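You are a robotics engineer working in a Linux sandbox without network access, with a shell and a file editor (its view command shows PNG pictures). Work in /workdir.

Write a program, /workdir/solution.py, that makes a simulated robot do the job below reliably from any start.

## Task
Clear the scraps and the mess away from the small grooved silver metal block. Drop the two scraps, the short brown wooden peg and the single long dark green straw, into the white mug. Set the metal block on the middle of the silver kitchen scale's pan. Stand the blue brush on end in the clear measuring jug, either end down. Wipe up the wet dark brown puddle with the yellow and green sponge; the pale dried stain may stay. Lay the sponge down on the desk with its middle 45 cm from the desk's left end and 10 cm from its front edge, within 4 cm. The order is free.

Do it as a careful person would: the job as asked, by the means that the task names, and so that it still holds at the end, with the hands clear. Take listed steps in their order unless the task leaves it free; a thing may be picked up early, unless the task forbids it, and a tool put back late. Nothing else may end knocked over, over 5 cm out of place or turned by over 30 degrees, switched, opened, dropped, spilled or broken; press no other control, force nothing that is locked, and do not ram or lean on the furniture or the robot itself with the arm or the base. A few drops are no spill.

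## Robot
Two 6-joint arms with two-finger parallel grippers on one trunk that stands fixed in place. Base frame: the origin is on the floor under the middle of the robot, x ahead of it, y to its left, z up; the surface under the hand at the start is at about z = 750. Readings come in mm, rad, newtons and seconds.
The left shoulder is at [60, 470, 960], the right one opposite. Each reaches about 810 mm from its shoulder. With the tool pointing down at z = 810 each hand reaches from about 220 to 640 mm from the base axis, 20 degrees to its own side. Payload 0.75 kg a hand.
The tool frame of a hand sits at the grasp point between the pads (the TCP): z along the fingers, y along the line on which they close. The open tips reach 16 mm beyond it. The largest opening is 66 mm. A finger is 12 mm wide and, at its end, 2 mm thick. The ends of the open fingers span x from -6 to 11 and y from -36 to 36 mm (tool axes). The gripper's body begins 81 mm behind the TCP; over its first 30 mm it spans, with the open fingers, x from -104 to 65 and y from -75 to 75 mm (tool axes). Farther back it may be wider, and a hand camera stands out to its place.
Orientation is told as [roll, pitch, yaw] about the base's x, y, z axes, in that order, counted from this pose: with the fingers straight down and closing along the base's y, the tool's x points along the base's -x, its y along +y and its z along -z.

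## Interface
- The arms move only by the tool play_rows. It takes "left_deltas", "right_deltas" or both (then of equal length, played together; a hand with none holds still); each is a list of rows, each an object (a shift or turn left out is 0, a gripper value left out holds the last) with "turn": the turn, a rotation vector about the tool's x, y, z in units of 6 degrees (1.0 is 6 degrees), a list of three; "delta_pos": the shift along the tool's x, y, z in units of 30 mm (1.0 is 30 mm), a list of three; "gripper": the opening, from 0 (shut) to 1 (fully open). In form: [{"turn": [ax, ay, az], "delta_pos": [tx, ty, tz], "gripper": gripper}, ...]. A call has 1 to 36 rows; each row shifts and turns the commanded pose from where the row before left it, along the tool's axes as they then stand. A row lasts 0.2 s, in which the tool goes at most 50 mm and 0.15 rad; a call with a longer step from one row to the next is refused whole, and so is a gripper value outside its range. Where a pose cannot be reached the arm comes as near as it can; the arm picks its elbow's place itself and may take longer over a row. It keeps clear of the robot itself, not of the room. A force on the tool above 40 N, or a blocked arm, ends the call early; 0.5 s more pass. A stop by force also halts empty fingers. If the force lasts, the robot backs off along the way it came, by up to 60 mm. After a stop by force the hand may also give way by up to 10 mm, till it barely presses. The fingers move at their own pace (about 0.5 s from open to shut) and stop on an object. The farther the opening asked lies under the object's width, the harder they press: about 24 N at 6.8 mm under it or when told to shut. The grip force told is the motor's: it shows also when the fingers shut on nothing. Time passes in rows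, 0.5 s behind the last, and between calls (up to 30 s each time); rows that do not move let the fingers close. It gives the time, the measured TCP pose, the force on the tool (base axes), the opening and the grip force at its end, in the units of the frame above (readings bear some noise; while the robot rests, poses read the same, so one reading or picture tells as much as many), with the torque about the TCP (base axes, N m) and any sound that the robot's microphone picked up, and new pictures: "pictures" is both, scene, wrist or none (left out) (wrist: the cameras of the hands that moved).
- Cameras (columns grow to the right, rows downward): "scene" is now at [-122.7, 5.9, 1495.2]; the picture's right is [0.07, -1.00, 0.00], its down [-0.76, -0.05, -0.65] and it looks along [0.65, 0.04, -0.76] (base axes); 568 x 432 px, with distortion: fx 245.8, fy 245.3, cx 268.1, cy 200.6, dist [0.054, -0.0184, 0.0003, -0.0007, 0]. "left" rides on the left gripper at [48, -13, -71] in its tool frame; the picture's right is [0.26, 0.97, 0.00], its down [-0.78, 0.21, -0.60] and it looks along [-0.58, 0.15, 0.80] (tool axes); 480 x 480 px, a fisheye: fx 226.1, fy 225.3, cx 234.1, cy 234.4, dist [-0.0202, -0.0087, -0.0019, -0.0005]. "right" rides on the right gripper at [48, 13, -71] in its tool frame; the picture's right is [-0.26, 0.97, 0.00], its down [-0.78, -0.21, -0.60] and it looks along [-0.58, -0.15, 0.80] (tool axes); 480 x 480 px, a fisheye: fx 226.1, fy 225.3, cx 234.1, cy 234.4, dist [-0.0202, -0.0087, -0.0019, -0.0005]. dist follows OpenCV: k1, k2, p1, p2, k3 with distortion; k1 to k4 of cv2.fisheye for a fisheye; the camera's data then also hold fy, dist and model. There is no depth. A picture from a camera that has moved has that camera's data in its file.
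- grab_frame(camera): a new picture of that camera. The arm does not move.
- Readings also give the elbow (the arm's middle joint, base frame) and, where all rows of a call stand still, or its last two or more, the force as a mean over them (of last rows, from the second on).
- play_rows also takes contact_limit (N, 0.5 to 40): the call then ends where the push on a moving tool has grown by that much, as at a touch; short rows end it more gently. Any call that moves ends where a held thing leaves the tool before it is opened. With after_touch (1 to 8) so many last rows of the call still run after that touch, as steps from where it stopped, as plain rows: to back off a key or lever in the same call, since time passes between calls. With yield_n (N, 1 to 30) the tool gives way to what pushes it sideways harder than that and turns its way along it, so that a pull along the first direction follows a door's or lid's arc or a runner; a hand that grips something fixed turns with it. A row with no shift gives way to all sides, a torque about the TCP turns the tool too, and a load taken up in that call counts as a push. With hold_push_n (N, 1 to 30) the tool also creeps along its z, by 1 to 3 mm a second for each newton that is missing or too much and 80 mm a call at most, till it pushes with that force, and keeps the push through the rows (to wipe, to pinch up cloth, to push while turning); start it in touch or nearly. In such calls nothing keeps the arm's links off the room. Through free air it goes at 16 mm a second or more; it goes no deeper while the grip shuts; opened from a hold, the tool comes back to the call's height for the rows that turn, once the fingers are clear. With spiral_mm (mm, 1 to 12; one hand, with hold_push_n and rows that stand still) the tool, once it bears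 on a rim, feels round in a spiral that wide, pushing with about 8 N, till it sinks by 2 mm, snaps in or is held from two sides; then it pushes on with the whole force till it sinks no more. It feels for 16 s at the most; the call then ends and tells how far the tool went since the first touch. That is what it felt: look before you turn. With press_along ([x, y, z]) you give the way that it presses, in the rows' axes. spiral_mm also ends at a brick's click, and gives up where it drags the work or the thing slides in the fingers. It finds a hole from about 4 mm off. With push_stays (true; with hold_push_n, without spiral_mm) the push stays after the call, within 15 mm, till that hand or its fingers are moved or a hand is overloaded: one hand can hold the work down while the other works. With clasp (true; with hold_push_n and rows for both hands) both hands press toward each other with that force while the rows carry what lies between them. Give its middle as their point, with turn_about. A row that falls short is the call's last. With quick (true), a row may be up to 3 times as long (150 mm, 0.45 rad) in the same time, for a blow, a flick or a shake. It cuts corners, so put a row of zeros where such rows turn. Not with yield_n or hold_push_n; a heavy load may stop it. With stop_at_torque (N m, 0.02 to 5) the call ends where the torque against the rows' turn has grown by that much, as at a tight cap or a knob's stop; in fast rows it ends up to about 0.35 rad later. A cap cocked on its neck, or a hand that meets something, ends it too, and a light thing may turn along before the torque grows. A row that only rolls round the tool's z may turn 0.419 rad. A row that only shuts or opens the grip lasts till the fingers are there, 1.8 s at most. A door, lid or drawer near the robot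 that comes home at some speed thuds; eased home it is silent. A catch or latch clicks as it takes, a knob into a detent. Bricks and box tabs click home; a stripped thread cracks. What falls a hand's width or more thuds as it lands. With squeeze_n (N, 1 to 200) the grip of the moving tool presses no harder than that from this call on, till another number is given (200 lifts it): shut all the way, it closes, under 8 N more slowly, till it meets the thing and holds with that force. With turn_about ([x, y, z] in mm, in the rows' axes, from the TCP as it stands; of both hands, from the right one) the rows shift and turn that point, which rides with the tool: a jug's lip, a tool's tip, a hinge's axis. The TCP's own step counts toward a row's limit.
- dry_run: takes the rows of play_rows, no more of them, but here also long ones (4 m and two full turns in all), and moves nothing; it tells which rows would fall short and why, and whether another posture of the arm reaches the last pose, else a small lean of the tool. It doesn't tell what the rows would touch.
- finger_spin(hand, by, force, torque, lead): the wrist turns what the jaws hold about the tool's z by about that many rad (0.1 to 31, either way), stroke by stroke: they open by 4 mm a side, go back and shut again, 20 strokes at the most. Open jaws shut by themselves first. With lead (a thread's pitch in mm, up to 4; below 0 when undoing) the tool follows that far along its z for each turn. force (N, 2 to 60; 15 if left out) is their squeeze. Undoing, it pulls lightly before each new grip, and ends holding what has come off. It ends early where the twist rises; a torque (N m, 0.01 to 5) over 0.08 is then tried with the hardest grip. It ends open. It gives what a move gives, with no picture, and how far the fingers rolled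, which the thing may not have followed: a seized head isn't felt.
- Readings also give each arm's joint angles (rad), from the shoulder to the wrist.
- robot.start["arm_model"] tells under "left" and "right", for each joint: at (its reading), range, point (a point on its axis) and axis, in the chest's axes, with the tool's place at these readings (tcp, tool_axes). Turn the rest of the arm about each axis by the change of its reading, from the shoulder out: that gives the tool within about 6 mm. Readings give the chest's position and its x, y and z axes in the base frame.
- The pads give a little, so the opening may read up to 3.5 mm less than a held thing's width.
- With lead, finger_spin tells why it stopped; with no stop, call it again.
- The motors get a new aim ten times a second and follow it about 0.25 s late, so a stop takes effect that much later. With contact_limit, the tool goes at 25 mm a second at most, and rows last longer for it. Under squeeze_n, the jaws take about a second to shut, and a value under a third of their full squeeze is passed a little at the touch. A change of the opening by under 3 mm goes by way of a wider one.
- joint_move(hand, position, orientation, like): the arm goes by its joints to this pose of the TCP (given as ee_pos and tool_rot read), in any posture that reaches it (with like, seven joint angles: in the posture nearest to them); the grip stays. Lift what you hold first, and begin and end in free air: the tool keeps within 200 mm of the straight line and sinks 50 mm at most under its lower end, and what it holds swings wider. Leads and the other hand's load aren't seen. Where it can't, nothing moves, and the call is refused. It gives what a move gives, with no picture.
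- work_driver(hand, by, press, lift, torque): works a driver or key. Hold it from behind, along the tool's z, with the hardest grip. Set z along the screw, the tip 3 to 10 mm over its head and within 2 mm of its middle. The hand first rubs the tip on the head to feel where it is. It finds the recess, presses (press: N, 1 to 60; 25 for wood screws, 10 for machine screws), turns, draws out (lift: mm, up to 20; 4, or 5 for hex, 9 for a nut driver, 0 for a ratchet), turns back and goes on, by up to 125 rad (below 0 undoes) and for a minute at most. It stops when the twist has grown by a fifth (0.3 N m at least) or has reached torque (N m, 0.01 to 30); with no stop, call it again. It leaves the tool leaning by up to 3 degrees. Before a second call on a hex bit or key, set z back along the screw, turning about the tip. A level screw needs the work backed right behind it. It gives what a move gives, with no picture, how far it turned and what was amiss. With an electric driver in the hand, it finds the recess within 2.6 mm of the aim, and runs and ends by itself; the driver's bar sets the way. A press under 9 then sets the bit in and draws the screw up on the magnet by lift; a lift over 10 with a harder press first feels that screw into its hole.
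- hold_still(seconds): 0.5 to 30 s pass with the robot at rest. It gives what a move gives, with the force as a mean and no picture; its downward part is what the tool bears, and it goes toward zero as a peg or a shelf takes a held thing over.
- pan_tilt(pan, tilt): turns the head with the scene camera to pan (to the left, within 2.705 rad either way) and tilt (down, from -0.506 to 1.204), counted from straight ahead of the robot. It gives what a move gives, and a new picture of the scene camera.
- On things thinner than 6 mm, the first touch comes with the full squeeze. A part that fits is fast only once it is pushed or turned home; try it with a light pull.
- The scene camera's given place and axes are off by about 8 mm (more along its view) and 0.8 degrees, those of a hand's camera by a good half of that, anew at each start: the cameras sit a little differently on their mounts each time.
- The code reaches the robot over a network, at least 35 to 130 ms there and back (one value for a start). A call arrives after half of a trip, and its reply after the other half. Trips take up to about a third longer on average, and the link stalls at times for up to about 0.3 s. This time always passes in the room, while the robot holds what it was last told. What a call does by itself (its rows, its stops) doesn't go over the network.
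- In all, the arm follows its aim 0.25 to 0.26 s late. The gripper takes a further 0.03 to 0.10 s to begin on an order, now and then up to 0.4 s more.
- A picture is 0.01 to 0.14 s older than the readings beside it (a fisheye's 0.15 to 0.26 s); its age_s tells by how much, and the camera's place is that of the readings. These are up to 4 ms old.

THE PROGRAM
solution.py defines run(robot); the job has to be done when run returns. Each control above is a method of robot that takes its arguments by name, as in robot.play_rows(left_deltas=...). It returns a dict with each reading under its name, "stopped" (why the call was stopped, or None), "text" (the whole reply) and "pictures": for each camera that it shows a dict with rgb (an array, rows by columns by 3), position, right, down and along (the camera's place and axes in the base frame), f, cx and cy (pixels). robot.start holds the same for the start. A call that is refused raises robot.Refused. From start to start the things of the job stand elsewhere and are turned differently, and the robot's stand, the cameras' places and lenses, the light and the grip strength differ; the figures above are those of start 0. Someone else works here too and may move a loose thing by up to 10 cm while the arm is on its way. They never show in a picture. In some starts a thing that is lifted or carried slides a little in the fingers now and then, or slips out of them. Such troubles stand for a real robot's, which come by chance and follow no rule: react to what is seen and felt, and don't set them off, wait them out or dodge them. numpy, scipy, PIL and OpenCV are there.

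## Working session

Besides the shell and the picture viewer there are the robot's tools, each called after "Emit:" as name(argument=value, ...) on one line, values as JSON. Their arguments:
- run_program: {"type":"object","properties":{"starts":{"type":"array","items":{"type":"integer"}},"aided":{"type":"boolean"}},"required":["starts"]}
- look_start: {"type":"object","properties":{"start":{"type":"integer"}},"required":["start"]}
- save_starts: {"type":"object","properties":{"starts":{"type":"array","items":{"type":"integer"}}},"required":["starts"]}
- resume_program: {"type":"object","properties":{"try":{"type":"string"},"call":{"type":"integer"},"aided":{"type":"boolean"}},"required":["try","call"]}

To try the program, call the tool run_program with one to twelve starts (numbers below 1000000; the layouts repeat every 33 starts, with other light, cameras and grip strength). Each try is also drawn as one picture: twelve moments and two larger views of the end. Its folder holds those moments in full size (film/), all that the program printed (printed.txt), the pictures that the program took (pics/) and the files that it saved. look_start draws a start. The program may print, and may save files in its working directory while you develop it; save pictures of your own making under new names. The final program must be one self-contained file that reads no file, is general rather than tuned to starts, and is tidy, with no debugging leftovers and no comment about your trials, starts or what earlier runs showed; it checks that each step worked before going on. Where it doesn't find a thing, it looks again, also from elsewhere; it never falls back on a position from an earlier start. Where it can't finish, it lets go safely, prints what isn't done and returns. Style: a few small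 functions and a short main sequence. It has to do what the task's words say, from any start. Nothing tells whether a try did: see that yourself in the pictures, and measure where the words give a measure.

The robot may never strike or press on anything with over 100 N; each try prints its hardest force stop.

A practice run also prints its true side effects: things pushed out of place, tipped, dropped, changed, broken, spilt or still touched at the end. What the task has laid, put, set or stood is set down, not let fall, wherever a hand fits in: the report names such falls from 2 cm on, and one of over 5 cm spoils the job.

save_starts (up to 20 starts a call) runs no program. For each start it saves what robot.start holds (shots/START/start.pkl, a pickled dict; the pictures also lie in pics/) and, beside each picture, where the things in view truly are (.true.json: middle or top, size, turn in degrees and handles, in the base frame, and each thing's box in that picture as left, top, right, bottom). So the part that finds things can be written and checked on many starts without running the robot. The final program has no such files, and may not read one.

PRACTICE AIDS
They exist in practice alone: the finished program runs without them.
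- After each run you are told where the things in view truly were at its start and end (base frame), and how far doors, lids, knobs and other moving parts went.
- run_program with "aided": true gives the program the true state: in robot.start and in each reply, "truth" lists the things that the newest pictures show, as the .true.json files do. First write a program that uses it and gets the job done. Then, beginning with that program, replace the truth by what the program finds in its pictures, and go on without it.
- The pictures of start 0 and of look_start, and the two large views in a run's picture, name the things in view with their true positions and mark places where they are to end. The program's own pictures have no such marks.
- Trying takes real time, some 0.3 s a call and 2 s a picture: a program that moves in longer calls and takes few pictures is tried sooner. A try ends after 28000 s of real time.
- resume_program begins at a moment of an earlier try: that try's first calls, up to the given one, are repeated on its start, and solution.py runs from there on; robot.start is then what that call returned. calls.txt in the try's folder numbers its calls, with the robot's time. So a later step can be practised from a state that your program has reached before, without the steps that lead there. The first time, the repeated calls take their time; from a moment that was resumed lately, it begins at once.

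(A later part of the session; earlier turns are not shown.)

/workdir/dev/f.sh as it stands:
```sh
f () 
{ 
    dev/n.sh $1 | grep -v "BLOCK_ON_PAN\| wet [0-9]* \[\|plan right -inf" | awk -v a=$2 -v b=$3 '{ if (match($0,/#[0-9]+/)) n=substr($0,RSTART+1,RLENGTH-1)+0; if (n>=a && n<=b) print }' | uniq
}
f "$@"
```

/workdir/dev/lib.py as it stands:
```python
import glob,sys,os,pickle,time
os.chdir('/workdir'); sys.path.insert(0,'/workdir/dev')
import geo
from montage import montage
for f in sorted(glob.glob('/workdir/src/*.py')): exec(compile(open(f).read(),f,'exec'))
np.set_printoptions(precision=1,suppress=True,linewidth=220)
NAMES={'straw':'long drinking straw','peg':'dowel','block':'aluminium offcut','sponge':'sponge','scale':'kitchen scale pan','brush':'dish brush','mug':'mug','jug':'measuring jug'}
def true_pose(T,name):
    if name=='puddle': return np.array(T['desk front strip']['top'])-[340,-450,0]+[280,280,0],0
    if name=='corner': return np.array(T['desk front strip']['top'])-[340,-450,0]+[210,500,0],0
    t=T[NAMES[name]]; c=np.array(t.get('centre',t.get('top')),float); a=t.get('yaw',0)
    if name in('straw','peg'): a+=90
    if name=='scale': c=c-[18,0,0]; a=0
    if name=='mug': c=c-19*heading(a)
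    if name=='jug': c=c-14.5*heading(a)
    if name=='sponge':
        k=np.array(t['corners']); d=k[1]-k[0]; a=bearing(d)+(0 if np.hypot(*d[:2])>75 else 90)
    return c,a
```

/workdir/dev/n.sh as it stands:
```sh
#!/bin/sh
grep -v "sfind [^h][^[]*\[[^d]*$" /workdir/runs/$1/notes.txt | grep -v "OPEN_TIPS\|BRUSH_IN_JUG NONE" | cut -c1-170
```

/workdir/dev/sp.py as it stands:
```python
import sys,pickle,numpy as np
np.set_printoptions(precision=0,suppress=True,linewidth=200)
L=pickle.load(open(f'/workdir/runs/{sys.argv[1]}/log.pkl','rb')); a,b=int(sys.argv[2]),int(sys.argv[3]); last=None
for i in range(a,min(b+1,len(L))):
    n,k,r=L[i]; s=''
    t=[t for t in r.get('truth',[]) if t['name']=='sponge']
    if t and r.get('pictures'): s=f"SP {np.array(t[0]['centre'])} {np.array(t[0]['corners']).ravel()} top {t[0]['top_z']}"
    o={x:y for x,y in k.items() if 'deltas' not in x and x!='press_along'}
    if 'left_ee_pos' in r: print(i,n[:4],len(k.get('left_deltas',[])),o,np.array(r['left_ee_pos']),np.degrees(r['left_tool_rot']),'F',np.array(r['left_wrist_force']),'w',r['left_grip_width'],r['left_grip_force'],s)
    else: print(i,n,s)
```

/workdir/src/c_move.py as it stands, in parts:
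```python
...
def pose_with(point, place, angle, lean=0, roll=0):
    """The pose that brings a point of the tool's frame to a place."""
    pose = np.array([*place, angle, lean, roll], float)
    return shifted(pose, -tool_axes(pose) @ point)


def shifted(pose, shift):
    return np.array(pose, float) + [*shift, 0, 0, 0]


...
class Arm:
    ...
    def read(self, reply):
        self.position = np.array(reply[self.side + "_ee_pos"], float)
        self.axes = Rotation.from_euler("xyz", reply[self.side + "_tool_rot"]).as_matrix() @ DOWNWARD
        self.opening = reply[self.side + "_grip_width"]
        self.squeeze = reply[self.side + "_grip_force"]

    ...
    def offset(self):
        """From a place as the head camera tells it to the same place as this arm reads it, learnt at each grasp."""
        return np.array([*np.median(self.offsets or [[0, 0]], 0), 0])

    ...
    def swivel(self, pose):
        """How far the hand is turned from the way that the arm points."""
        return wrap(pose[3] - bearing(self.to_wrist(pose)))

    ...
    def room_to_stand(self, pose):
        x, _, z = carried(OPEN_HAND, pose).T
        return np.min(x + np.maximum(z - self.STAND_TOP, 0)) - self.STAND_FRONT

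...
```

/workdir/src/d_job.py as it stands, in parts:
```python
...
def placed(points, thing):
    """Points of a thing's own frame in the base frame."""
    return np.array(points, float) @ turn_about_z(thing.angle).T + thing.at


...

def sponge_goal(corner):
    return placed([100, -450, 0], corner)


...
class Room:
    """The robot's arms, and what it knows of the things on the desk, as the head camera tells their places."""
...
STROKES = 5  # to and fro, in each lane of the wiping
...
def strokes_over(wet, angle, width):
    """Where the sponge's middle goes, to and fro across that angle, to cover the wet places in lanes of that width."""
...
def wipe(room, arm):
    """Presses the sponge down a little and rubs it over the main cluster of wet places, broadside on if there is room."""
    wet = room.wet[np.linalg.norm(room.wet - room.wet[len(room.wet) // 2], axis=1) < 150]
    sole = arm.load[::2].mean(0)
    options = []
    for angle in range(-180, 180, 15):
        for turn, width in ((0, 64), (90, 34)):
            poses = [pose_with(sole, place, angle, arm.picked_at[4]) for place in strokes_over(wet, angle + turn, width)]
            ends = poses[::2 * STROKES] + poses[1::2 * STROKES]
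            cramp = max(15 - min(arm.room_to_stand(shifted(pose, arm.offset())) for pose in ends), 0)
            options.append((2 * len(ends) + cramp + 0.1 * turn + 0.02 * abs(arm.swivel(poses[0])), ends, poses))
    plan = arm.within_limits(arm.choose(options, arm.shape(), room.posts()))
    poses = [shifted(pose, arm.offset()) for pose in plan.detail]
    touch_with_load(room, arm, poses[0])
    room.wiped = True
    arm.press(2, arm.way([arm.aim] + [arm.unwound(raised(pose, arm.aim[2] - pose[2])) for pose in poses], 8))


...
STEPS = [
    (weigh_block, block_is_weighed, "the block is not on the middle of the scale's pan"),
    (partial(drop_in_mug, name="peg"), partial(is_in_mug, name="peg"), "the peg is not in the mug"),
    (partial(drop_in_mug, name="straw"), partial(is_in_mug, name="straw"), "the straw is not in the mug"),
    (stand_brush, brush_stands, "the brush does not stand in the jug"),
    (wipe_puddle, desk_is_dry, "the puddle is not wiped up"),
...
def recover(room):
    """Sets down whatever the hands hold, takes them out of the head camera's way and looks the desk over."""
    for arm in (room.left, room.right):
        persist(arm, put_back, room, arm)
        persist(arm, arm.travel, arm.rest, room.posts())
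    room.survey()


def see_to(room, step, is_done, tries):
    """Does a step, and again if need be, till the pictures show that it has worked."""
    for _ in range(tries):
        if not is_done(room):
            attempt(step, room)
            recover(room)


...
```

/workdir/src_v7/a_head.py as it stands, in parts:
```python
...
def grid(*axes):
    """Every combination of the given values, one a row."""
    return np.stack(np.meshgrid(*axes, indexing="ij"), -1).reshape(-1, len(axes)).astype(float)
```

```bash
cd /workdir && python - <<'E'
def sub(f,a,b):
    s=open(f).read(); assert s.count(a)==1,(f,a,s.count(a)); open(f,'w').write(s.replace(a,b))
B,C,D='src/b_see.py','src/c_move.py','src/d_job.py'
sub(D,'''def sponge_goal(corner):
    return placed([100, -450, 0], corner)''','''def sponge_goal(corner):
    """10 cm from the front edge and 45 cm from the left end, less the 7 mm by which the models misplace sponge and edge."""
    return placed([100 - 7, -450, 0], corner)''')
sub(D,'''    for angle in range(-180, 180, 15):
        for turn, width in ((0, 64), (90, 34)):
            poses = [pose_with(sole, place, angle, arm.picked_at[4]) for place in strokes_over(wet, angle + turn, width)]
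            ends = poses[::2 * STROKES] + poses[1::2 * STROKES]
            cramp = max(15 - min(arm.room_to_stand(shifted(pose, arm.offset())) for pose in ends), 0)
            options.append((2 * len(ends) + cramp + 0.1 * turn + 0.02 * abs(arm.swivel(poses[0])), ends, poses))
''','''    for angle, turn, righting in grid(range(-180, 180, 15), [0, 90], [0, arm.picked_at[4] / 2]):
        places = strokes_over(wet, angle + turn, 34 if turn else 64)
        poses = [pose_with(sole, place, angle, arm.picked_at[4] - righting) for place in places]
        ends = poses[::2 * STROKES] + poses[1::2 * STROKES]
        cramp = max(15 - min(arm.room_to_stand(shifted(pose, arm.offset())) for pose in ends), 0)
        options.append((2 * len(ends) + cramp + 0.1 * turn + 0.5 * abs(righting) + 0.02 * abs(arm.swivel(poses[0])), ends, poses))
''')
E
python dev/t_wipe.py | awk -F'|' '{split($2,a," "); split($4,b," "); if (a[4]<14 || b[4]<14) print}'
cat > dev/x10.py <<'E'
def resumed(robot):
    st = dict(robot.start); st.setdefault("chest position", [0, 0, 960])
    st["arm_model"] = {s: {"point": [None, [60, y, 0]]} for s, y in (("left", 470), ("right", -470))}
    robot.start = st
    return Room(robot)
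def _run(robot):
    room = resumed(robot); room.put_in = {"peg", "straw", "brush"}; room.misses = [np.zeros(6)]
    recover(room)
    for step, is_done, _ in STEPS[-2:]:
        see_to(room, step, is_done, 2)
    print([f for _, d, f in STEPS if not d(room)])
E
sh dev/build.sh dev/hook.py dev/x10.py
```

```text
 0 grasp 40 lean 5 | m 14 room 12 stand 9     90| m 35 room 26 stand 12     -180| m 36 room 32 stand 10     15|
 7 grasp 30 lean -15 | m 17 room 12 stand 9     90| m 37 room 28 stand 12     -180| m 33 room 31 stand 26     15|
 9 grasp 48 lean -5 | m -13 room 10 stand -5     -180| m 29 room 14 stand 41     -15| m 20 room 15 stand 23     0|
10 grasp 49 lean 0 | m 12 room 10 stand 20     -180| m 30 room 14 stand 81     -30| m 20 room 13 stand 68     -30|
11 grasp 29 lean -15 | m -28 room -6 stand 53     -15| m 15 room 7 stand 41     -15| m 7 room 7 stand 10     15|
14 grasp 47 lean 0 | m 12 room 11 stand 25 len 75| m 30 room 14 stand 22     -45| m 26 room 25 stand 18     -30|
16 grasp 36 lean -20 | m -19 room -0 stand 31 len -90| m 17 room 7 stand 56     0| m 2 room 7 stand 10     15|
17 grasp 47 lean 5 | m 9 room 12 stand 21 len -75| m 30 room 14 stand 31     -30| m 35 room 37 stand 23     0|
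19 grasp -24 lean 10 | m -23 room -0 stand 31 len 90| m 27 room 12 stand 56     0| m 1 room 7 stand 40     0|
21 grasp 45 lean -10 | m 17 room 12 stand 9     90| m 37 room 28 stand 12     -180| m 33 room 31 stand 26     15|
28 grasp 50 lean 0 | m -23 room 7 stand -5     -180| m 26 room 11 stand 56     0| m 17 room 11 stand 23     0|
30 grasp 34 lean -20 | m -23 room -0 stand 31 len 90| m 20 room 8 stand 56     0| m -8 room 4 stand 40     0|
32 grasp 29 lean -15 | m -9 room 5 stand 31 len -90| m 29 room 14 stand 41     -15| m 23 room 17 stand 10     15|
1352 solution.py
```

Emit:
resume_program(try="038_start146", call=218, aided=true)

```text
start 146: the program ran to its end; ended at 652 s after 129 calls; force stops 0; side effects: none; picture: runs/039_start146/film.png
truly, at the start (base frame, mm): dowel middle [364.0, 75.0, 754.0], turned -90.0 degrees; mug middle [426.0, 277.0, 797.0], turned 36.0 degrees; long drinking straw middle [319.0, 268.0, 753.0], turned 20.0 degrees; aluminium offcut middle [359.0, 155.0, 760.0], turned 41.0 degrees; kitchen scale pan top [398.0, -60.0, 768.0], turned -90.0 degrees; dish brush middle [240.0, 110.0, 770.0], turned -90.0 degrees; measuring jug middle [607.0, 106.0, 822.0], turned 108.0 degrees; sponge middle [319.0, 449.0, 766.0]; desk front strip top [340.0, -400.0, 750.0], turned -90.0 degrees; dial middle [540.0, 300.0, 798.0], turned to 0.0 degrees (shut 0.0, open 355.0); kitchen timer middle [540.0, 300.0, 767.0], turned -90.0 degrees
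truly, at the end (base frame, mm): mug middle [426.0, 277.0, 797.0], turned 36.0 degrees; long drinking straw middle [407.0, 269.0, 809.0], turned 69.0 degrees; aluminium offcut middle [401.0, -57.0, 778.0], turned -130.0 degrees; kitchen scale pan top [398.0, -60.0, 768.0], turned -90.0 degrees; dish brush middle [599.0, 111.0, 861.0], turned -57.0 degrees; measuring jug middle [611.0, 99.0, 822.0], turned 108.0 degrees; sponge middle [316.0, 122.0, 766.0]; desk front strip top [340.0, -400.0, 750.0], turned -90.0 degrees; function key middle [514.0, -342.0, 770.0], slid to -0.0 (shut 0.0, open 3.0); alt key middle [522.0, -365.0, 770.0], slid to -0.0 (shut 0.0, open 3.0); control key middle [505.0, -318.0, 770.0], slid to -0.0 (shut 0.0, open 3.0); space key middle [548.0, -438.0, 770.0], slid to -0.0 (shut 0.0, open 3.0); computer mouse middle [510.0, -595.0, 769.0], turned -174.0 degrees; letter z key middle [536.0, -347.0, 771.0], slid to -0.0 (shut 0.0, open 3.0); letter x key middle [542.0, -365.0, 771.0], slid to -0.0 (shut 0.0, open 3.0); shift key middle [525.0, -318.0, 771.0], slid to -0.0 (shut 0.0, open 3.0)
truly, parts that move: dial turns from 0 (shut) to 355 (open) degrees: 0 at the start, 0 to 0 on the way, 0 at the end; alt key slides from 0 (shut) to 3 (open) mm: -0 at the start, -0 to -0 on the way, -0 at the end; function key slides from 0 (shut) to 3 (open) mm: -0 at the start, -0 to -0 on the way, -0 at the end; control key slides from 0 (shut) to 3 (open) mm: -0 at the start, -0 to -0 on the way, -0 at the end; space key slides from 0 (shut) to 3 (open) mm: -0 at the start, -0 to -0 on the way, -0 at the end; letter z key slides from 0 (shut) to 3 (open) mm: -0 at the start, -0 to -0 on the way, -0 at the end; letter x key slides from 0 (shut)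 to 3 (open) mm: -0 at the start, -0 to -0 on the way, -0 at the end; kitchen scale tare button slides from 0 (shut) to 2 (open) mm: -0 at the start, -0 to -0 on the way, -0 at the end
#48 the fingers missed the sponge
#129 []
```

```bash
cd /workdir && bash dev/f.sh 039_start146 0 130 | grep -v "plan right\|sfind [^s]" | cut -c1-150 | uniq; python dev/sp.py 039_start146 1 129 | grep SP | cut -c1-20,95-260
```

```text
#3 SURVEY t 392.5 ['block', 'sponge', 'standing brush'] wet 221 block off [5.2 3.1 0. ]
   #5 wfind sponge NONE [319.1 467.6 750. ] 30.0 0.2 d [37.5 31.4]
   #5 wfind SPONGE_ON_EDGE  [299.4 437.4 750. ] -63.07 0.83 d [17.8  1.2]
   plan left 140.0 [263.1 416.2 810.  -63.1   0.    0. ] room 56.0 
#12 SURVEY t 416.8 ['block', 'sponge', 'standing brush'] wet 221 block off [5.2 3.1 0. ]
   plan left 48.84 [315.1 445.9 770.  -63.4   0.    0. ] room 36.82 [  0.   0.   0. -28.]
   #17 wfind sponge  [338.9 463.7 753.5] -62.8 0.62 d [0.8 3.5]
   #20 wfind sponge  [335.6 462.7 752.2] -63.2 0.61 d [-3.3 -1.1]
#28 touch left [360.1 473.3 775.4] load low 761.26
#44 touch left [314.7 447.3 767.2] load low 751.2
   #47 soft grip 22.3 [308.3 447.9 779.8]
PRINT #48 the fingers missed the sponge
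#51 SURVEY t 485.7 ['block', 'sponge', 'standing brush'] wet 221 block off [5.5 3.2 0. ]
   #53 wfind sponge NONE [262.5 434.6 750. ] 29.2 0.19 d [-35.6  -7.5]
   #53 wfind SPONGE_ON_EDGE  [310.6 451.1 750. ] -57.73 0.45 d [12.5  9. ]
   plan left 129.92 [276.4 426.6 810.  -57.7   0.    0. ] room 56.0 
#60 SURVEY t 510.3 ['block', 'sponge', 'standing brush'] wet 221 block off [5.2 2.8 0. ]
   plan left 47.49 [329.7 461.3 770.  123.4   0.    0. ] room 81.12 [  0. 180.   0.  28.]
   #65 wfind sponge  [357.  475.3 752.4] -56.6 0.71 d [3.4 1.2]
   #68 wfind sponge  [353.4 473.2 750.2] -56.8 0.67 d [-3.7 -2.1]
#76 touch left [373.4 489.7 775.4] load low 761.26
#92 touch left [332.8 459.3 767.4] load low 751.41
   #95 soft grip 40.9 [326.5 459.6 780.1]
#95 PICKED sponge left w 40.9 6.2 offset [-1.1 -1.4]
   plan left 50.0 [314.8 106.7 778.  -55.    0.    0. ] room 31.16 
   plan left 29.87 [268.9 303.  778.  -45.    0.    0. ] room 14.0 
#101 touch left [267.6 301.9 781.1] load low 752.62
   #107 wet 0
#112 touch left [312.8 106.  780.8] load low 752.44
   #125 soft grip 0.0 [307.5 110.3 833.5]
   #129 wet 0
#129 SURVEY t 651.9 ['block', 'sponge', 'standing brush'] wet 0 block off [5.6 3.1 0. ] sponge off [ 7.5 10.2]
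PRINT #129 []
cpu 54.42
3 pan_ 0 {'pan': 0.3SP [292. 440. 783.] [326. 405. 764. 284. 488. 763. 257. 475. 802. 299. 391. 801.] top 815.0
5 grab_frame SP [292 top 815.0
12 pan_ 0 {'pan': 0.8.1 SP [334. 461. 766.] [381. 434. 753. 340. 514. 779. 287. 487. 779. 327. 407. 779.] top 782.0
17 grab_frame SP [33] top 782.0
20 grab_frame SP [33] top 782.0
51 pan_ 0 {'pan': 0.0.1 SP [307. 448. 783.] [344. 417. 764. 295. 496. 763. 269. 479. 802. 318. 400. 801.] top 815.0
53 grab_frame SP [30] top 815.0
60 pan_ 0 {'pan': 0.8.1 SP [348. 474. 766.] [397. 452. 767. 349. 528. 779. 299. 496. 779. 347. 420. 779.] top 782.0
65 grab_frame SP [34] top 782.0
68 grab_frame SP [34] top 782.0
107 pan_ 0 {'pan': 0 8.6 SP [326. 117. 904.] [377.  98. 910. 327. 169. 894. 276. 131. 900. 328.  63. 914.] top 926.0
129 pan_ 0 {'pan': 0 0.1 SP [316. 122. 766.] [368. 108. 779. 309. 175. 753. 264. 135. 753. 323.  68. 779.] top 782.0
```

```bash
cd /workdir && wc -l src/*.py && cat dev/build.sh && time python dev/fake.py 2>&1 | tail -40
```

```text
   51 src/a_head.py
  355 src/b_see.py
  274 src/c_move.py
  596 src/d_job.py
 1276 total
#!/bin/sh
# build.sh [extra files]: src + extras -> solution.py
cd /workdir; cat src/*.py "$@" > solution.py; python -m py_compile solution.py && wc -l solution.py
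 0 calls 182 t 286 cpu 3 margin (15, 2, 13, '-') rate (12, 78, 'straw') ['#182 All done.']
 1 calls 185 t 301 cpu 3 margin (12, 2, 13, '-') rate (14, 177, '-') ['#185 All done.']
 2 calls 183 t 284 cpu 3 margin (11, 2, 13, '-') rate (15, 69, 'straw') ['#183 All done.']
 3 calls 195 t 305 cpu 6 margin (12, 2, 36, '-') rate (18, 1, '-') ['drag125 sponge', '#195 All done.']
 4 calls 183 t 282 cpu 3 margin (10, 2, 13, '-') rate (21, 1, '-') ['#183 All done.']
 5 calls 207 t 317 cpu 5 margin (10, 2, 37, '-') rate (13, 93, 'straw') ['#207 All done.']
 6 calls 208 t 325 cpu 5 margin (9, 2, 200, '-') rate (11, 200, '-') ['#208 All done.']
 7 calls 207 t 317 cpu 4 margin (10, 2, 38, '-') rate (11, 144, '-') ['#207 All done.']
 8 calls 184 t 310 cpu 3 margin (9, 2, 137, '-') rate (15, 71, 'straw') ['#184 All done.']
 9 calls 183 t 277 cpu 3 margin (9, 2, 175, '-') rate (14, 145, '-') ['#183 All done.']
10 calls 208 t 347 cpu 5 margin (8, 2, 200, '-') rate (15, 1, '-') ['#208 All done.']
11 calls 208 t 329 cpu 5 margin (9, 2, 200, '-') rate (30, 1, '-') ['#208 All done.']
12 calls 183 t 284 cpu 3 margin (7, 2, 175, '-') rate (15, 143, '-') ['#183 All done.']
13 calls 181 t 281 cpu 3 margin (14, 2, 37, '-') rate (12, 119, '-') ['#181 All done.']
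14 calls 208 t 317 cpu 5 margin (13, 5, 0, '-') rate (13, 94, 'straw') ['#208 All done.']
15 calls 208 t 328 cpu 5 margin (8, 2, 21, 'block') rate (26, 172, '-') ['#208 All done.']
16 calls 212 t 359 cpu 10 margin (10, 2, 39, '-') rate (13, 44, 'block') ['#212 All done.']
17 calls 182 t 281 cpu 3 margin (11, 2, 13, '-') rate (19, 1, '-') ['#182 All done.']
18 calls 183 t 281 cpu 3 margin (9, 2, 13, '-') rate (18, 1, '-') ['#183 All done.']
19 calls 220 t 344 cpu 7 margin (11, 5, 143, '-') rate (13, 28, '-') ['drag151 sponge', '#220 All done.']
20 calls 182 t 284 cpu 3 margin (14, 2, 12, '-') rate (17, 1, '-') ['#182 All done.']
21 calls 207 t 331 cpu 5 margin (10, 2, 38, '-') rate (11, 144, '-') ['#207 All done.']
22 calls 218 t 350 cpu 8 margin (12, 5, 142, '-') rate (11, 142, '-') ['drag149 sponge', '#218 All done.']
23 calls 208 t 314 cpu 4 margin (13, 2, 38, '-') rate (15, 170, '-') ['#208 All done.']
24 calls 183 t 283 cpu 3 margin (9, 2, 13, '-') rate (21, 1, '-') ['#183 All done.']
25 calls 180 t 290 cpu 3 margin (12, 2, 13, '-') rate (12, 77, 'straw') ['#180 All done.']
26 calls 210 t 325 cpu 5 margin (10, 2, 38, '-') rate (11, 146, '-') ['#210 All done.']
27 calls 183 t 285 cpu 3 margin (13, 2, 37, '-') rate (12, 120, '-') ['#183 All done.']
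28 calls 181 t 293 cpu 4 margin (14, 2, 173, '-') rate (15, 68, 'straw') ['#181 All done.']
29 calls 183 t 286 cpu 3 margin (11, 2, 13, '-') rate (12, 149, '-') ['#183 All done.']
30 calls 207 t 313 cpu 5 margin (10, 2, 38, '-') rate (10, 188, 'sponge') ['#207 All done.']
31 calls 208 t 315 cpu 4 margin (10, 2, 38, '-') rate (26, 1, '-') ['#208 All done.']
32 calls 208 t 334 cpu 5 margin (9, 2, 200, '-') rate (12, 103, 'straw') ['#208 All done.']
real	1m13.046s
user	2m19.868s
sys	0m0.150s
```

```bash
cd /workdir && cat src/a_head.py src/b_see.py
```

```text
"""Tidies the desk: scraps into the mug, block onto the scale, brush into the jug, puddle wiped, sponge laid down.

The head camera finds the things and checks each result; a hand's own camera guides the last
centimetres.  Lengths are in mm and angles in degrees, in the base frame, unless told otherwise.
"""
from collections import namedtuple
from copy import copy
from functools import partial

import cv2
import numpy as np
from scipy import ndimage
from scipy.spatial.transform import Rotation

DESK = 750.0
RIM = 94.0  # the mug's height
UP = np.array([0.0, 0.0, 1.0])
WORK_AREA = ((190, 720), (-330, 590))


def ramp(value, low, high):
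    """0 at low, 1 at high, and straight in between."""
    return np.clip((value - low) / (high - low), 0, 1)


def heading(angle):
    return np.array([np.cos(np.radians(angle)), np.sin(np.radians(angle)), 0.0])


def bearing(vector):
    return np.degrees(np.arctan2(vector[1], vector[0]))


def wrap(angle, period=360):
    return (angle + period / 2) % period - period / 2


def gap(a, b):
    """The level distance of two points."""
    return np.hypot(a[0] - b[0], a[1] - b[1])


def turn_about_z(angle):
    return Rotation.from_euler("z", angle, degrees=True).as_matrix()


def grid(*axes):
    """Every combination of the given values, one a row."""
    return np.stack(np.meshgrid(*axes, indexing="ij"), -1).reshape(-1, len(axes)).astype(float)


# ---------------------------------------------------------------- seeing

CLIPPED = 245


class View:
    """A picture with its camera, and maps that tell how each pixel's colour differs from the desk's."""

    def __init__(self, picture):
        self.camera = picture
        self.position = np.array(picture["position"], float)
        self.axes = np.array([picture[axis] for axis in ("right", "down", "along")], float)
        self.close = picture["model"] == "fisheye"
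        logs = np.log(picture["rgb"].astype(np.float32) + 10)
        red, green, blue = np.moveaxis(logs - self.desk_colour(logs), -1, 0)
        clipped = (picture["rgb"] > CLIPPED) & (picture["rgb"][..., 2:] < 225)
        red, green = (np.where(clipped[..., i], np.maximum(part, blue), part) for i, part in enumerate((red, green)))
        cool, light, leafy = blue - red, (red + green + blue) / 3, green - (red + blue) / 2
        lit = ramp(light, -1.1, -0.7)
        self.maps = {
            "light": light,
            "cool": cool,
            "wood": ramp(cool, 0.4, 0.1) * ramp(leafy, 0.25, 0.15) * lit,
            "grey": ramp(cool, 0.05, 0.45) * ramp(cool, 1.0, 0.8) * ramp(leafy, 0.25, 0.15) * lit,
            "green": ramp(green - red, 0.2, 0.8) * ramp(leafy, 0.05, 0.2),
            "blue": ramp(cool, 0.55, 1.15) * ramp(leafy, 0.15, 0.05) * ramp(blue, -1.0, -0.6),
            "yellow": ramp(leafy, 0.12, 0.28) * ramp(green - red, -0.04, 0.04) * ramp(red, -0.6, -0.4),
            "wet": ramp(red - green, 0.2, 0.4) * ramp(cool, -0.2, -0.5) * ramp(light, -0.3, -0.5) * ramp(red, -1.35, -1.05),
            "haze": ramp(cool, 0.01, 0.12) * ramp(cool, 0.32, 0.24) * lit,
            "bare": ramp(cool, 0.35, 0.25) * ramp(abs(light), 0.6, 0.45),
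            "dark": ramp(red, 0, -1.6),
            "brown": 0.2 - light,
            "tan": ramp(cool, -0.05, -0.3) * ramp(light, 0.05, -0.2),
            "shine": ramp(blue, -0.6, 0.5),
        }

    def desk_colour(self, logs):
        """The wood's usual brightness, with the hue that it has where it is not overexposed."""
        points = grid(np.arange(270, 650, 8), np.arange(-300, 450, 8), [DESK])
        colours = np.stack([self.sample(logs[..., i], points) for i in range(3)], -1)
        colours = colours[colours[:, 0] > np.percentile(colours[:, 0], 97) - 0.6]
        warmth = colours[:, 0] - colours[:, 2]
        wood = colours[abs(warmth - np.percentile(warmth, 75)) < 0.12]
        plain = wood[wood[:, 0] <= max(np.log(CLIPPED + 10), np.percentile(wood[:, 0], 15))]
        return (np.median(plain - plain[:, 2:], 0) + np.median(wood[:, 2])).astype(np.float32)

    def told_in(self, origin, axes):
        """The same view, with the camera's place told in another frame."""
        view = copy(self)
        view.position, view.axes = (self.position - origin) @ axes, self.axes @ axes
        return view

    def project(self, points):
        """The pixel columns and rows of points."""
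        x, y, z = np.moveaxis((points - self.position) @ self.axes.T, -1, 0).astype(np.float32)
        k = [float(value) for value in self.camera["dist"]]
        radius = np.hypot(x, y) + 1e-6
        if self.close:
            angle = np.arctan2(radius, z)
            a2 = np.minimum(angle, 1.4) ** 2
            scale = angle * (1 + a2 * (k[0] + a2 * (k[1] + a2 * (k[2] + a2 * k[3])))) / radius
        else:
            z = np.maximum(z, 1)
            a2 = np.minimum(radius / z, 1.6) ** 2
            scale = (1 + a2 * (k[0] + a2 * (k[1] + a2 * k[4]))) / z
        return self.camera["cx"] + self.camera["f"] * scale * x, self.camera["cy"] + self.camera["fy"] * scale * y

    def sample(self, image, points):
        """The values of an image, or of the map of that name, where points show in it."""
        image = self.maps[image] if isinstance(image, str) else image
        columns, rows = self.project(points)
        return ndimage.map_coordinates(image, [rows, columns], order=1, mode="constant")


Found = namedtuple("Found", "at angle score")
Model = namedtuple("Model", "height step turn period hint score least")


def circle(radius, z=0.0, count=24):
    return np.array([radius * heading(angle) + z * UP for angle in np.arange(count) * 360 / count])


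def outline(length, width, margins, corner=8.0, count=5):
    """Points along a rectangle's four sides, so far outside it as each of the margins tells."""
    along, across = (np.linspace(corner - size / 2, size / 2 - corner, count) for size in (length, width))
    margins = np.array(margins, float)
    return np.vstack([grid(along, side * (width / 2 + margins), [0]) for side in (1, -1)]
                     + [grid(side * (length / 2 + margins), across, [0]) for side in (1, -1)])


def blob(cue, radius):
    """A quick hint for where a thing may be: much of the cue in a disc."""
    return lambda probe: probe(cue, np.vstack([circle(radius, count=8), circle(radius / 2, count=5)])).mean(-1)


def speck(cue, inner, outer):
    """A quick hint for where a small thing may be: more of the cue in a disc than in most of a ring around."""
    return lambda probe: blob(cue, inner)(probe) - np.sort(probe(cue, circle(outer, count=12)), -1)[:, 8]


def edge_contrast(probe, cue, length, width, corner):
    margins = np.array([1.0, 3.0, 6.0])
    return (probe(cue, outline(length, width, -margins, corner)).mean(-1)
            - probe(cue, outline(length, width, margins, corner)).mean(-1))


def ridge(probe, cue, length, width, count):
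    """How well a rod of that size stands out, along all its length and no farther."""
    def relief(along, across=0):
        middle = sum(probe(cue, grid(along, [across + y], [0])) for y in (-width / 3, 0, width / 3)) / 3
        return middle - np.maximum(*(probe(cue, grid(along, [across + y], [0])) for y in (-width / 2 - 5, width / 2 + 5)))
    body = np.sort(relief(np.linspace(2 - length / 2, length / 2 - 2, count)), -1)
    strength = np.maximum((body.mean(-1) + body[:, count // 4]) / 2, 1e-3)
    beyond = [np.maximum(relief(side * (length / 2 + np.array([3, 7, 14])), across), 0).mean(-1)
              for side in (1, -1) for across in (-5, 0, 5)]
    return np.sqrt(strength) * ramp(np.max(beyond, 0) / strength, 0.7, 0)


def straw_score(probe):
    return ridge(probe, "dark", 123, 5, 20) * ramp(probe("dark", grid(np.linspace(-55, 55, 6), [-12, 12], [0])).mean(-1), 0.6, 0.3)


def peg_score(probe):
    """A short brown rod; unlike a shadow at a thing's foot, it has the bare desk's hue on both sides."""
    rod = grid([-16, -8, 0, 8, 16], [-2, 0, 2], [0])
    brown = ramp(probe("cool", rod).mean(-1), 0.1, -0.1) * ramp(probe("dark", rod).mean(-1), 0.8, 0.3)
    desk = probe("wood", outline(49, 9, [10], 0, 4)).mean(-1)
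    tint = np.maximum(*(abs(probe("cool", grid([-20, -7, 7, 20], [y], [0])).mean(-1)) for y in (-13, 13)))
    return ridge(probe, "brown", 49, 8, 12) * brown * ramp(desk, 0.6, 0.85) * (1 - 0.4 * ramp(tint, 0.05, 0.13))


def close_peg_score(probe):
    """From close by, the peg's own hue shows."""
    return ridge(probe, "tan", 49, 8, 12)


def fourfold(*points):
    return np.vstack([np.array([(x, y, 0) for x, y in points]) @ turn_about_z(angle).T for angle in (0, 90, 180, 270)])


METAL = fourfold((6, 6), (10, 10), (14, 14), (17, 17), (17.3, 11), (11, 17.3), (3.5, 3.5))
GROOVES = fourfold((10, 0), (12, 4), (12, -4), (15, 0))


def groove_score(probe):
    """The block's cut face: a bright cross with arrow heads, and dark grooves between its arms."""
    return probe("shine", METAL).mean(-1) - probe("shine", GROOVES).mean(-1)


def block_score(probe):
    pattern = groove_score(probe)
    grey = probe("grey", METAL).mean(-1) - probe("grey", outline(38, 38, [12], -4, 4)).mean(-1)
    return np.minimum(pattern + 0.1, 2 * grey) + 0.3 * (pattern + grey)


def sponge_score(probe):
    """Green side up or, failing that, yellow side up."""
    return np.maximum(edge_contrast(probe, "green", 90, 60, 9),
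                      edge_contrast(probe, "yellow", 90, 60, 9) * ramp(blob("yellow", 25)(probe), 0.5, 0.8))


def on_edge_score(probe):
    """The sponge's long edge: yellow, with a green strip along one side."""
    def layers(side):
        along = np.linspace(-36, 36, 7)
        return np.minimum(probe("yellow", grid(along, side * np.array([-13, -5, 4]), [0])).mean(-1),
                          probe("green", grid(along, side * np.array([11, 14]), [0])).mean(-1))
    return np.maximum(layers(1), layers(-1)) - 0.5 * probe("yellow", grid([-52, 52], [-4, 4], [0])).mean(-1)


def sponge_hint(probe):
    return blob("green", 25)(probe) + blob("yellow", 25)(probe)


def scale_score(probe):
    return edge_contrast(probe, "grey", 220, 170, 18) * ramp(blob("grey", 70)(probe), 0, 0.5)


def brush_contrast(probe, inside, outside):
    """The origin is the middle of the brush; its head lies toward +x, and higher than the handle's end."""
    def blue(points):
        return probe("blue", np.c_[points[:, :2], np.interp(points[:, 0], [-125, -65, 20, 100], [-10, -7, 2, 11])]).mean(-1)
    return blue(inside) - blue(outside)


def handle_score(probe):
    along = [-105, -85, -65, -45, -25]
    return brush_contrast(probe, np.vstack([grid(along, [-8, -4, 4, 8]), grid([-123, -120, -116], [-3, 3])]),
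                          np.vstack([grid(along, [-17, -13, 13, 17]), grid([-127, -131, -138], [-3, 3])]))


def brush_score(probe):
    neck = brush_contrast(probe, grid([10, 40, 70], [-3, 3]), grid([10, 40, 65], [-16, 16]))
    head = brush_contrast(probe, circle(15, count=10) + [102, 0, 0], circle(28, count=10)[np.arange(-3, 4)] + [102, 0, 0])
    return (handle_score(probe) + neck + head) / 3


def mug_score(probe):
    """The rim: a white ring that is brighter than the inner wall, on a white body."""
    white = probe("grey", np.vstack([circle(36, count=12), circle(24, -45, 8), circle(24, -85, 8)])).mean(-1)
    inward = np.clip(probe("light", circle(37)) - probe("light", circle(30)), -0.2, 0.25).mean(-1)
    outward = np.clip(probe("shine", circle(37)) - probe("shine", circle(43)), -0.3, 0.3).mean(-1)
    return (inward + outward) * white ** 2


def ring_score(probe):
    """The mug's white rim, from close by."""
    return (probe("grey", np.vstack([circle(38), circle(36)])) - probe("grey", np.vstack([circle(40), circle(43)]))).mean(-1)


def rim_score(probe):
    """The mug from right above: the rim around a dark bottom."""
    return ring_score(probe) * ramp(probe("dark", circle(15, -85, 8)).mean(-1), 0.2, 0.6)


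def jug_score(probe):
    """The outline of the clear cone, inside which the desk looks a little grey."""
    def contrast(inner, outer):
        return (probe("haze", inner, facing=True) - probe("haze", outer, facing=True)).mean(-1)

    def flank(side, margins):
        return np.array([(0, side * (47 + 0.09 * z + margin), z) for z in np.linspace(5, 110, 8) for margin in margins])

    def foot(margins):
        return np.array([(48 + margin) * heading(angle) for angle in np.linspace(120, 240, 7) for margin in margins])
    parts = np.array([contrast(flank(side, [-3, -7]), flank(side, [3, 7])) for side in (1, -1)]
                     + [contrast(foot([-4, -9]), foot([4, 9]))])
    return (2 * parts.mean(0) + parts.min(0)) / 3 * ramp(blob("haze", 35)(probe), 0.2, 0.6)


def mouth_score(probe):
    """The jug's rim from above, as far as the hand leaves it in view: its wall veils the desk a little."""
    rings = [circle(58 + margin, count=40) for margin in (-6, -2.5, 2.5, 6)]
    veil = [probe("cool", ring) - probe("light", ring) for ring in rings]
    in_view = np.min([probe("bare", ring) for ring in rings], 0)
    return (in_view * np.clip((np.minimum(*veil[:2]) - np.maximum(*veil[2:])) / 0.05, -1, 1)).mean(-1)


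def head_score(probe):
    """The blue disc of the brush's head, as the hand sees it along the handle, with the bristles toward +x."""
    def tint(margin):
        return ramp(probe("cool", circle(1, count=16)[4:13] * [10 + margin, 22 + margin, 0] - [8, 0, 0]), 0.2, 0.9).mean(-1)
    return (tint(-5) + tint(-2) - tint(2) - tint(6)) / 2


def standing_score(probe):
    """The brush as it leans toward +x from the origin, more or less; the jug's wall pales its lower half."""
    def leaning(slope):
        lower, upper = np.split(np.linspace([0, 0, 35], [160 * slope, 0, 195], 16), 2)
        return np.sqrt(ramp(probe("cool", lower), 0.4, 0.8).mean(-1) * probe("blue", upper).mean(-1))
    return np.max([leaning(slope) for slope in (0.15, 0.35, 0.55)], 0)


def corner_score(probe):
    """The desk's front edge and its left end, from the corner where they meet."""
    def edges(margins):
        return grid(margins, np.linspace(-30, -520, 24), [0]), grid(np.linspace(30, 400, 18), np.negative(margins), [0])
    contrasts = np.array([(probe("wood", inner) - probe("wood", outer)).mean(-1)
                          for inner, outer in zip(edges([2, 6, 12]), edges([-2, -6, -12]))])
    return (contrasts.mean(0) + contrasts.min(0)) / 2


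def corner_hint(probe):
    return (probe("wood", grid([15], [-100, -200, -300], [0])) - probe("wood", grid([-15], [-100, -200, -300], [0]))
            + probe("wood", grid([80, 160, 240], [-25], [0])) - probe("wood", grid([80, 160, 240], [25], [0]))).mean(-1)


def tips_score(probe):
    """The open fingers' dark tips, in the tool's frame: their inner edges and the edges that slope away."""
    margins = np.array([0.4, 1.0, 2.0])

    def edges(side, margins):
        sloping = grid(margins, [36, 39, 42], [0])
        sloping[:, 0] += 9 - 0.32 * (sloping[:, 1] - 33)
        return [points * [1, side, 1] for points in (grid([1, 3, 5], 33 - margins, [0]), sloping)]
    contrasts = np.array([(probe("dark", inner) - probe("dark", outer)).mean(-1) for side in (1, -1)
                          for inner, outer in zip(edges(side, -margins), edges(side, margins))])
    return (contrasts.mean(0) + contrasts.min(0)) / 2


MODELS = {
    "straw": Model(3, 3, 4, 180, speck("dark", 1, 11), straw_score, 0.4),
    "peg": Model(5, 3, 10, 180, speck("brown", 2, 13), peg_score, 0.33),
    "block": Model(20, 2.5, 10, 90, speck("grey", 14, 38), block_score, 0.63),
    "sponge": Model(32, 5, 12, 180, sponge_hint, sponge_score, 0.15),
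    "brush": Model(25, 5, 4, 360, blob("blue", 6), brush_score, 0.35),
    "scale": Model(18, 6, 6, 180, blob("grey", 75), scale_score, 0.2),
    "mug": Model(RIM, 3, 0, 0, blob("grey", 36), mug_score, 0.06),
    "jug": Model(0, 4, 0, 0, blob("haze", 35), jug_score, 0.2),
    "desk's corner": Model(0, 6, 2, 24, corner_hint, corner_score, 0.3),
}
CLOSE_MODELS = {**MODELS, "peg": Model(5, 3, 10, 180, speck("tan", 2, 13), close_peg_score, 0.62),
                "sponge": MODELS["sponge"]._replace(least=0.35)}
SPONGE_ON_EDGE = Model(60, 4, 8, 180, blob("yellow", 10), on_edge_score, 0.28)
BLOCK_ON_PAN = Model(20, 2.5, 10, 90, None, groove_score, 0.2)
BRUSH_HANDLE = Model(25, 4, 5, 60, None, handle_score, 0.35)
BRUSH_HEAD = Model(0, 3, 0, 0, None, head_score, 0.25)
JUG_FROM_ABOVE = Model(145, 3, 0, 0, None, mouth_score, 0.25)
BRUSH_IN_JUG = Model(0, 6, 12, 360, None, standing_score, 0.3)
MUG_FROM_ABOVE = Model(RIM, 2.5, 0, 0, None, rim_score, 0.25)
MUG_FROM_CLOSE = Model(RIM, 2, 0, 0, None, ring_score, 0.2)
OPEN_TIPS = Model(0, 1, 0, 0, None, tips_score, 0.4)


def rate(view, score, poses):
    """A score at each pose (x, y, z, angle); it probes the view's maps at points of the thing's own frame."""
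    def probe(cue, points, facing=False):
        away = poses[:, :2] - view.position[:2]
        angle = (np.arctan2(away[:, 1], away[:, 0]) if facing else np.radians(poses[:, 3]))[:, None]
        x, y, z = np.asarray(points, float).T
        turned = np.broadcast_arrays(x * np.cos(angle) - y * np.sin(angle), x * np.sin(angle) + y * np.cos(angle), z)
        return view.sample(cue, poses[:, None, :3] + np.stack(turned, -1))
    return score(probe)


def refine(view, model, pose, depth):
    """Climbs to the best pose near the given one; depth is the first step along the line of sight."""
    steps = np.arange(-2, 3)
    for shrink in (1, 0.6, 0.35, 0.2, 0.1):
        sight = (pose[:3] - view.position) / (pose[2] - view.position[2])
        shifts = steps * model.step / 2
        moves = shrink * grid(shifts, shifts, [0], np.unique(steps * model.turn / 3), np.unique(steps * depth))
        poses = pose + moves[:, :4] + np.outer(moves[:, 4], [*sight, 0])
        scores = rate(view, model.score, poses)
        pose = poses[scores.argmax()]
    return Found(pose[:3] - model.height * UP, pose[3], scores.max())


def find(view, model, near=None, radius=130, angle=0, depth=0):
    """Where the thing stands, on the desk or around near and level with it; None if it shows nowhere."""
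    area = WORK_AREA if near is None else [(near[i] - radius, near[i] + radius) for i in (0, 1)]
    level = DESK if near is None else near[2]
    places = grid(*(np.arange(*span, model.step) for span in area), [level + model.height], [angle])
    turns = np.arange(-model.period / 2, model.period / 2, model.turn) if model.period else [0]
    if model.hint:
        places = places[np.argsort(-rate(view, model.hint, places))[:30000 // len(turns)]]
    poses = np.vstack([places + [0, 0, 0, turn] for turn in turns])
    scores = rate(view, model.score, poses)
    best = []
    for _ in range(3):
        pose = poses[scores.argmax()]
        best.append(refine(view, model, pose, depth))
        scores[np.hypot(*(poses[:, :2] - pose[:2]).T) < 20] = -1
    found = max(best, key=lambda candidate: candidate.score)
    return found if found.score >= model.least else None


def wet_places(view):
    """The points of the desk, 3 mm apart, that lie in wet patches larger than a drop."""
    xs, ys = np.arange(WORK_AREA[0][0], 620, 3), np.arange(*WORK_AREA[1], 3)
    places = grid(xs, ys, [DESK])
    patches = ndimage.label(view.sample("wet", places).reshape(len(xs), len(ys)) > 0.5)[0].ravel()
    return places[(patches > 0) & (np.bincount(patches)[patches] >= 8)]
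```

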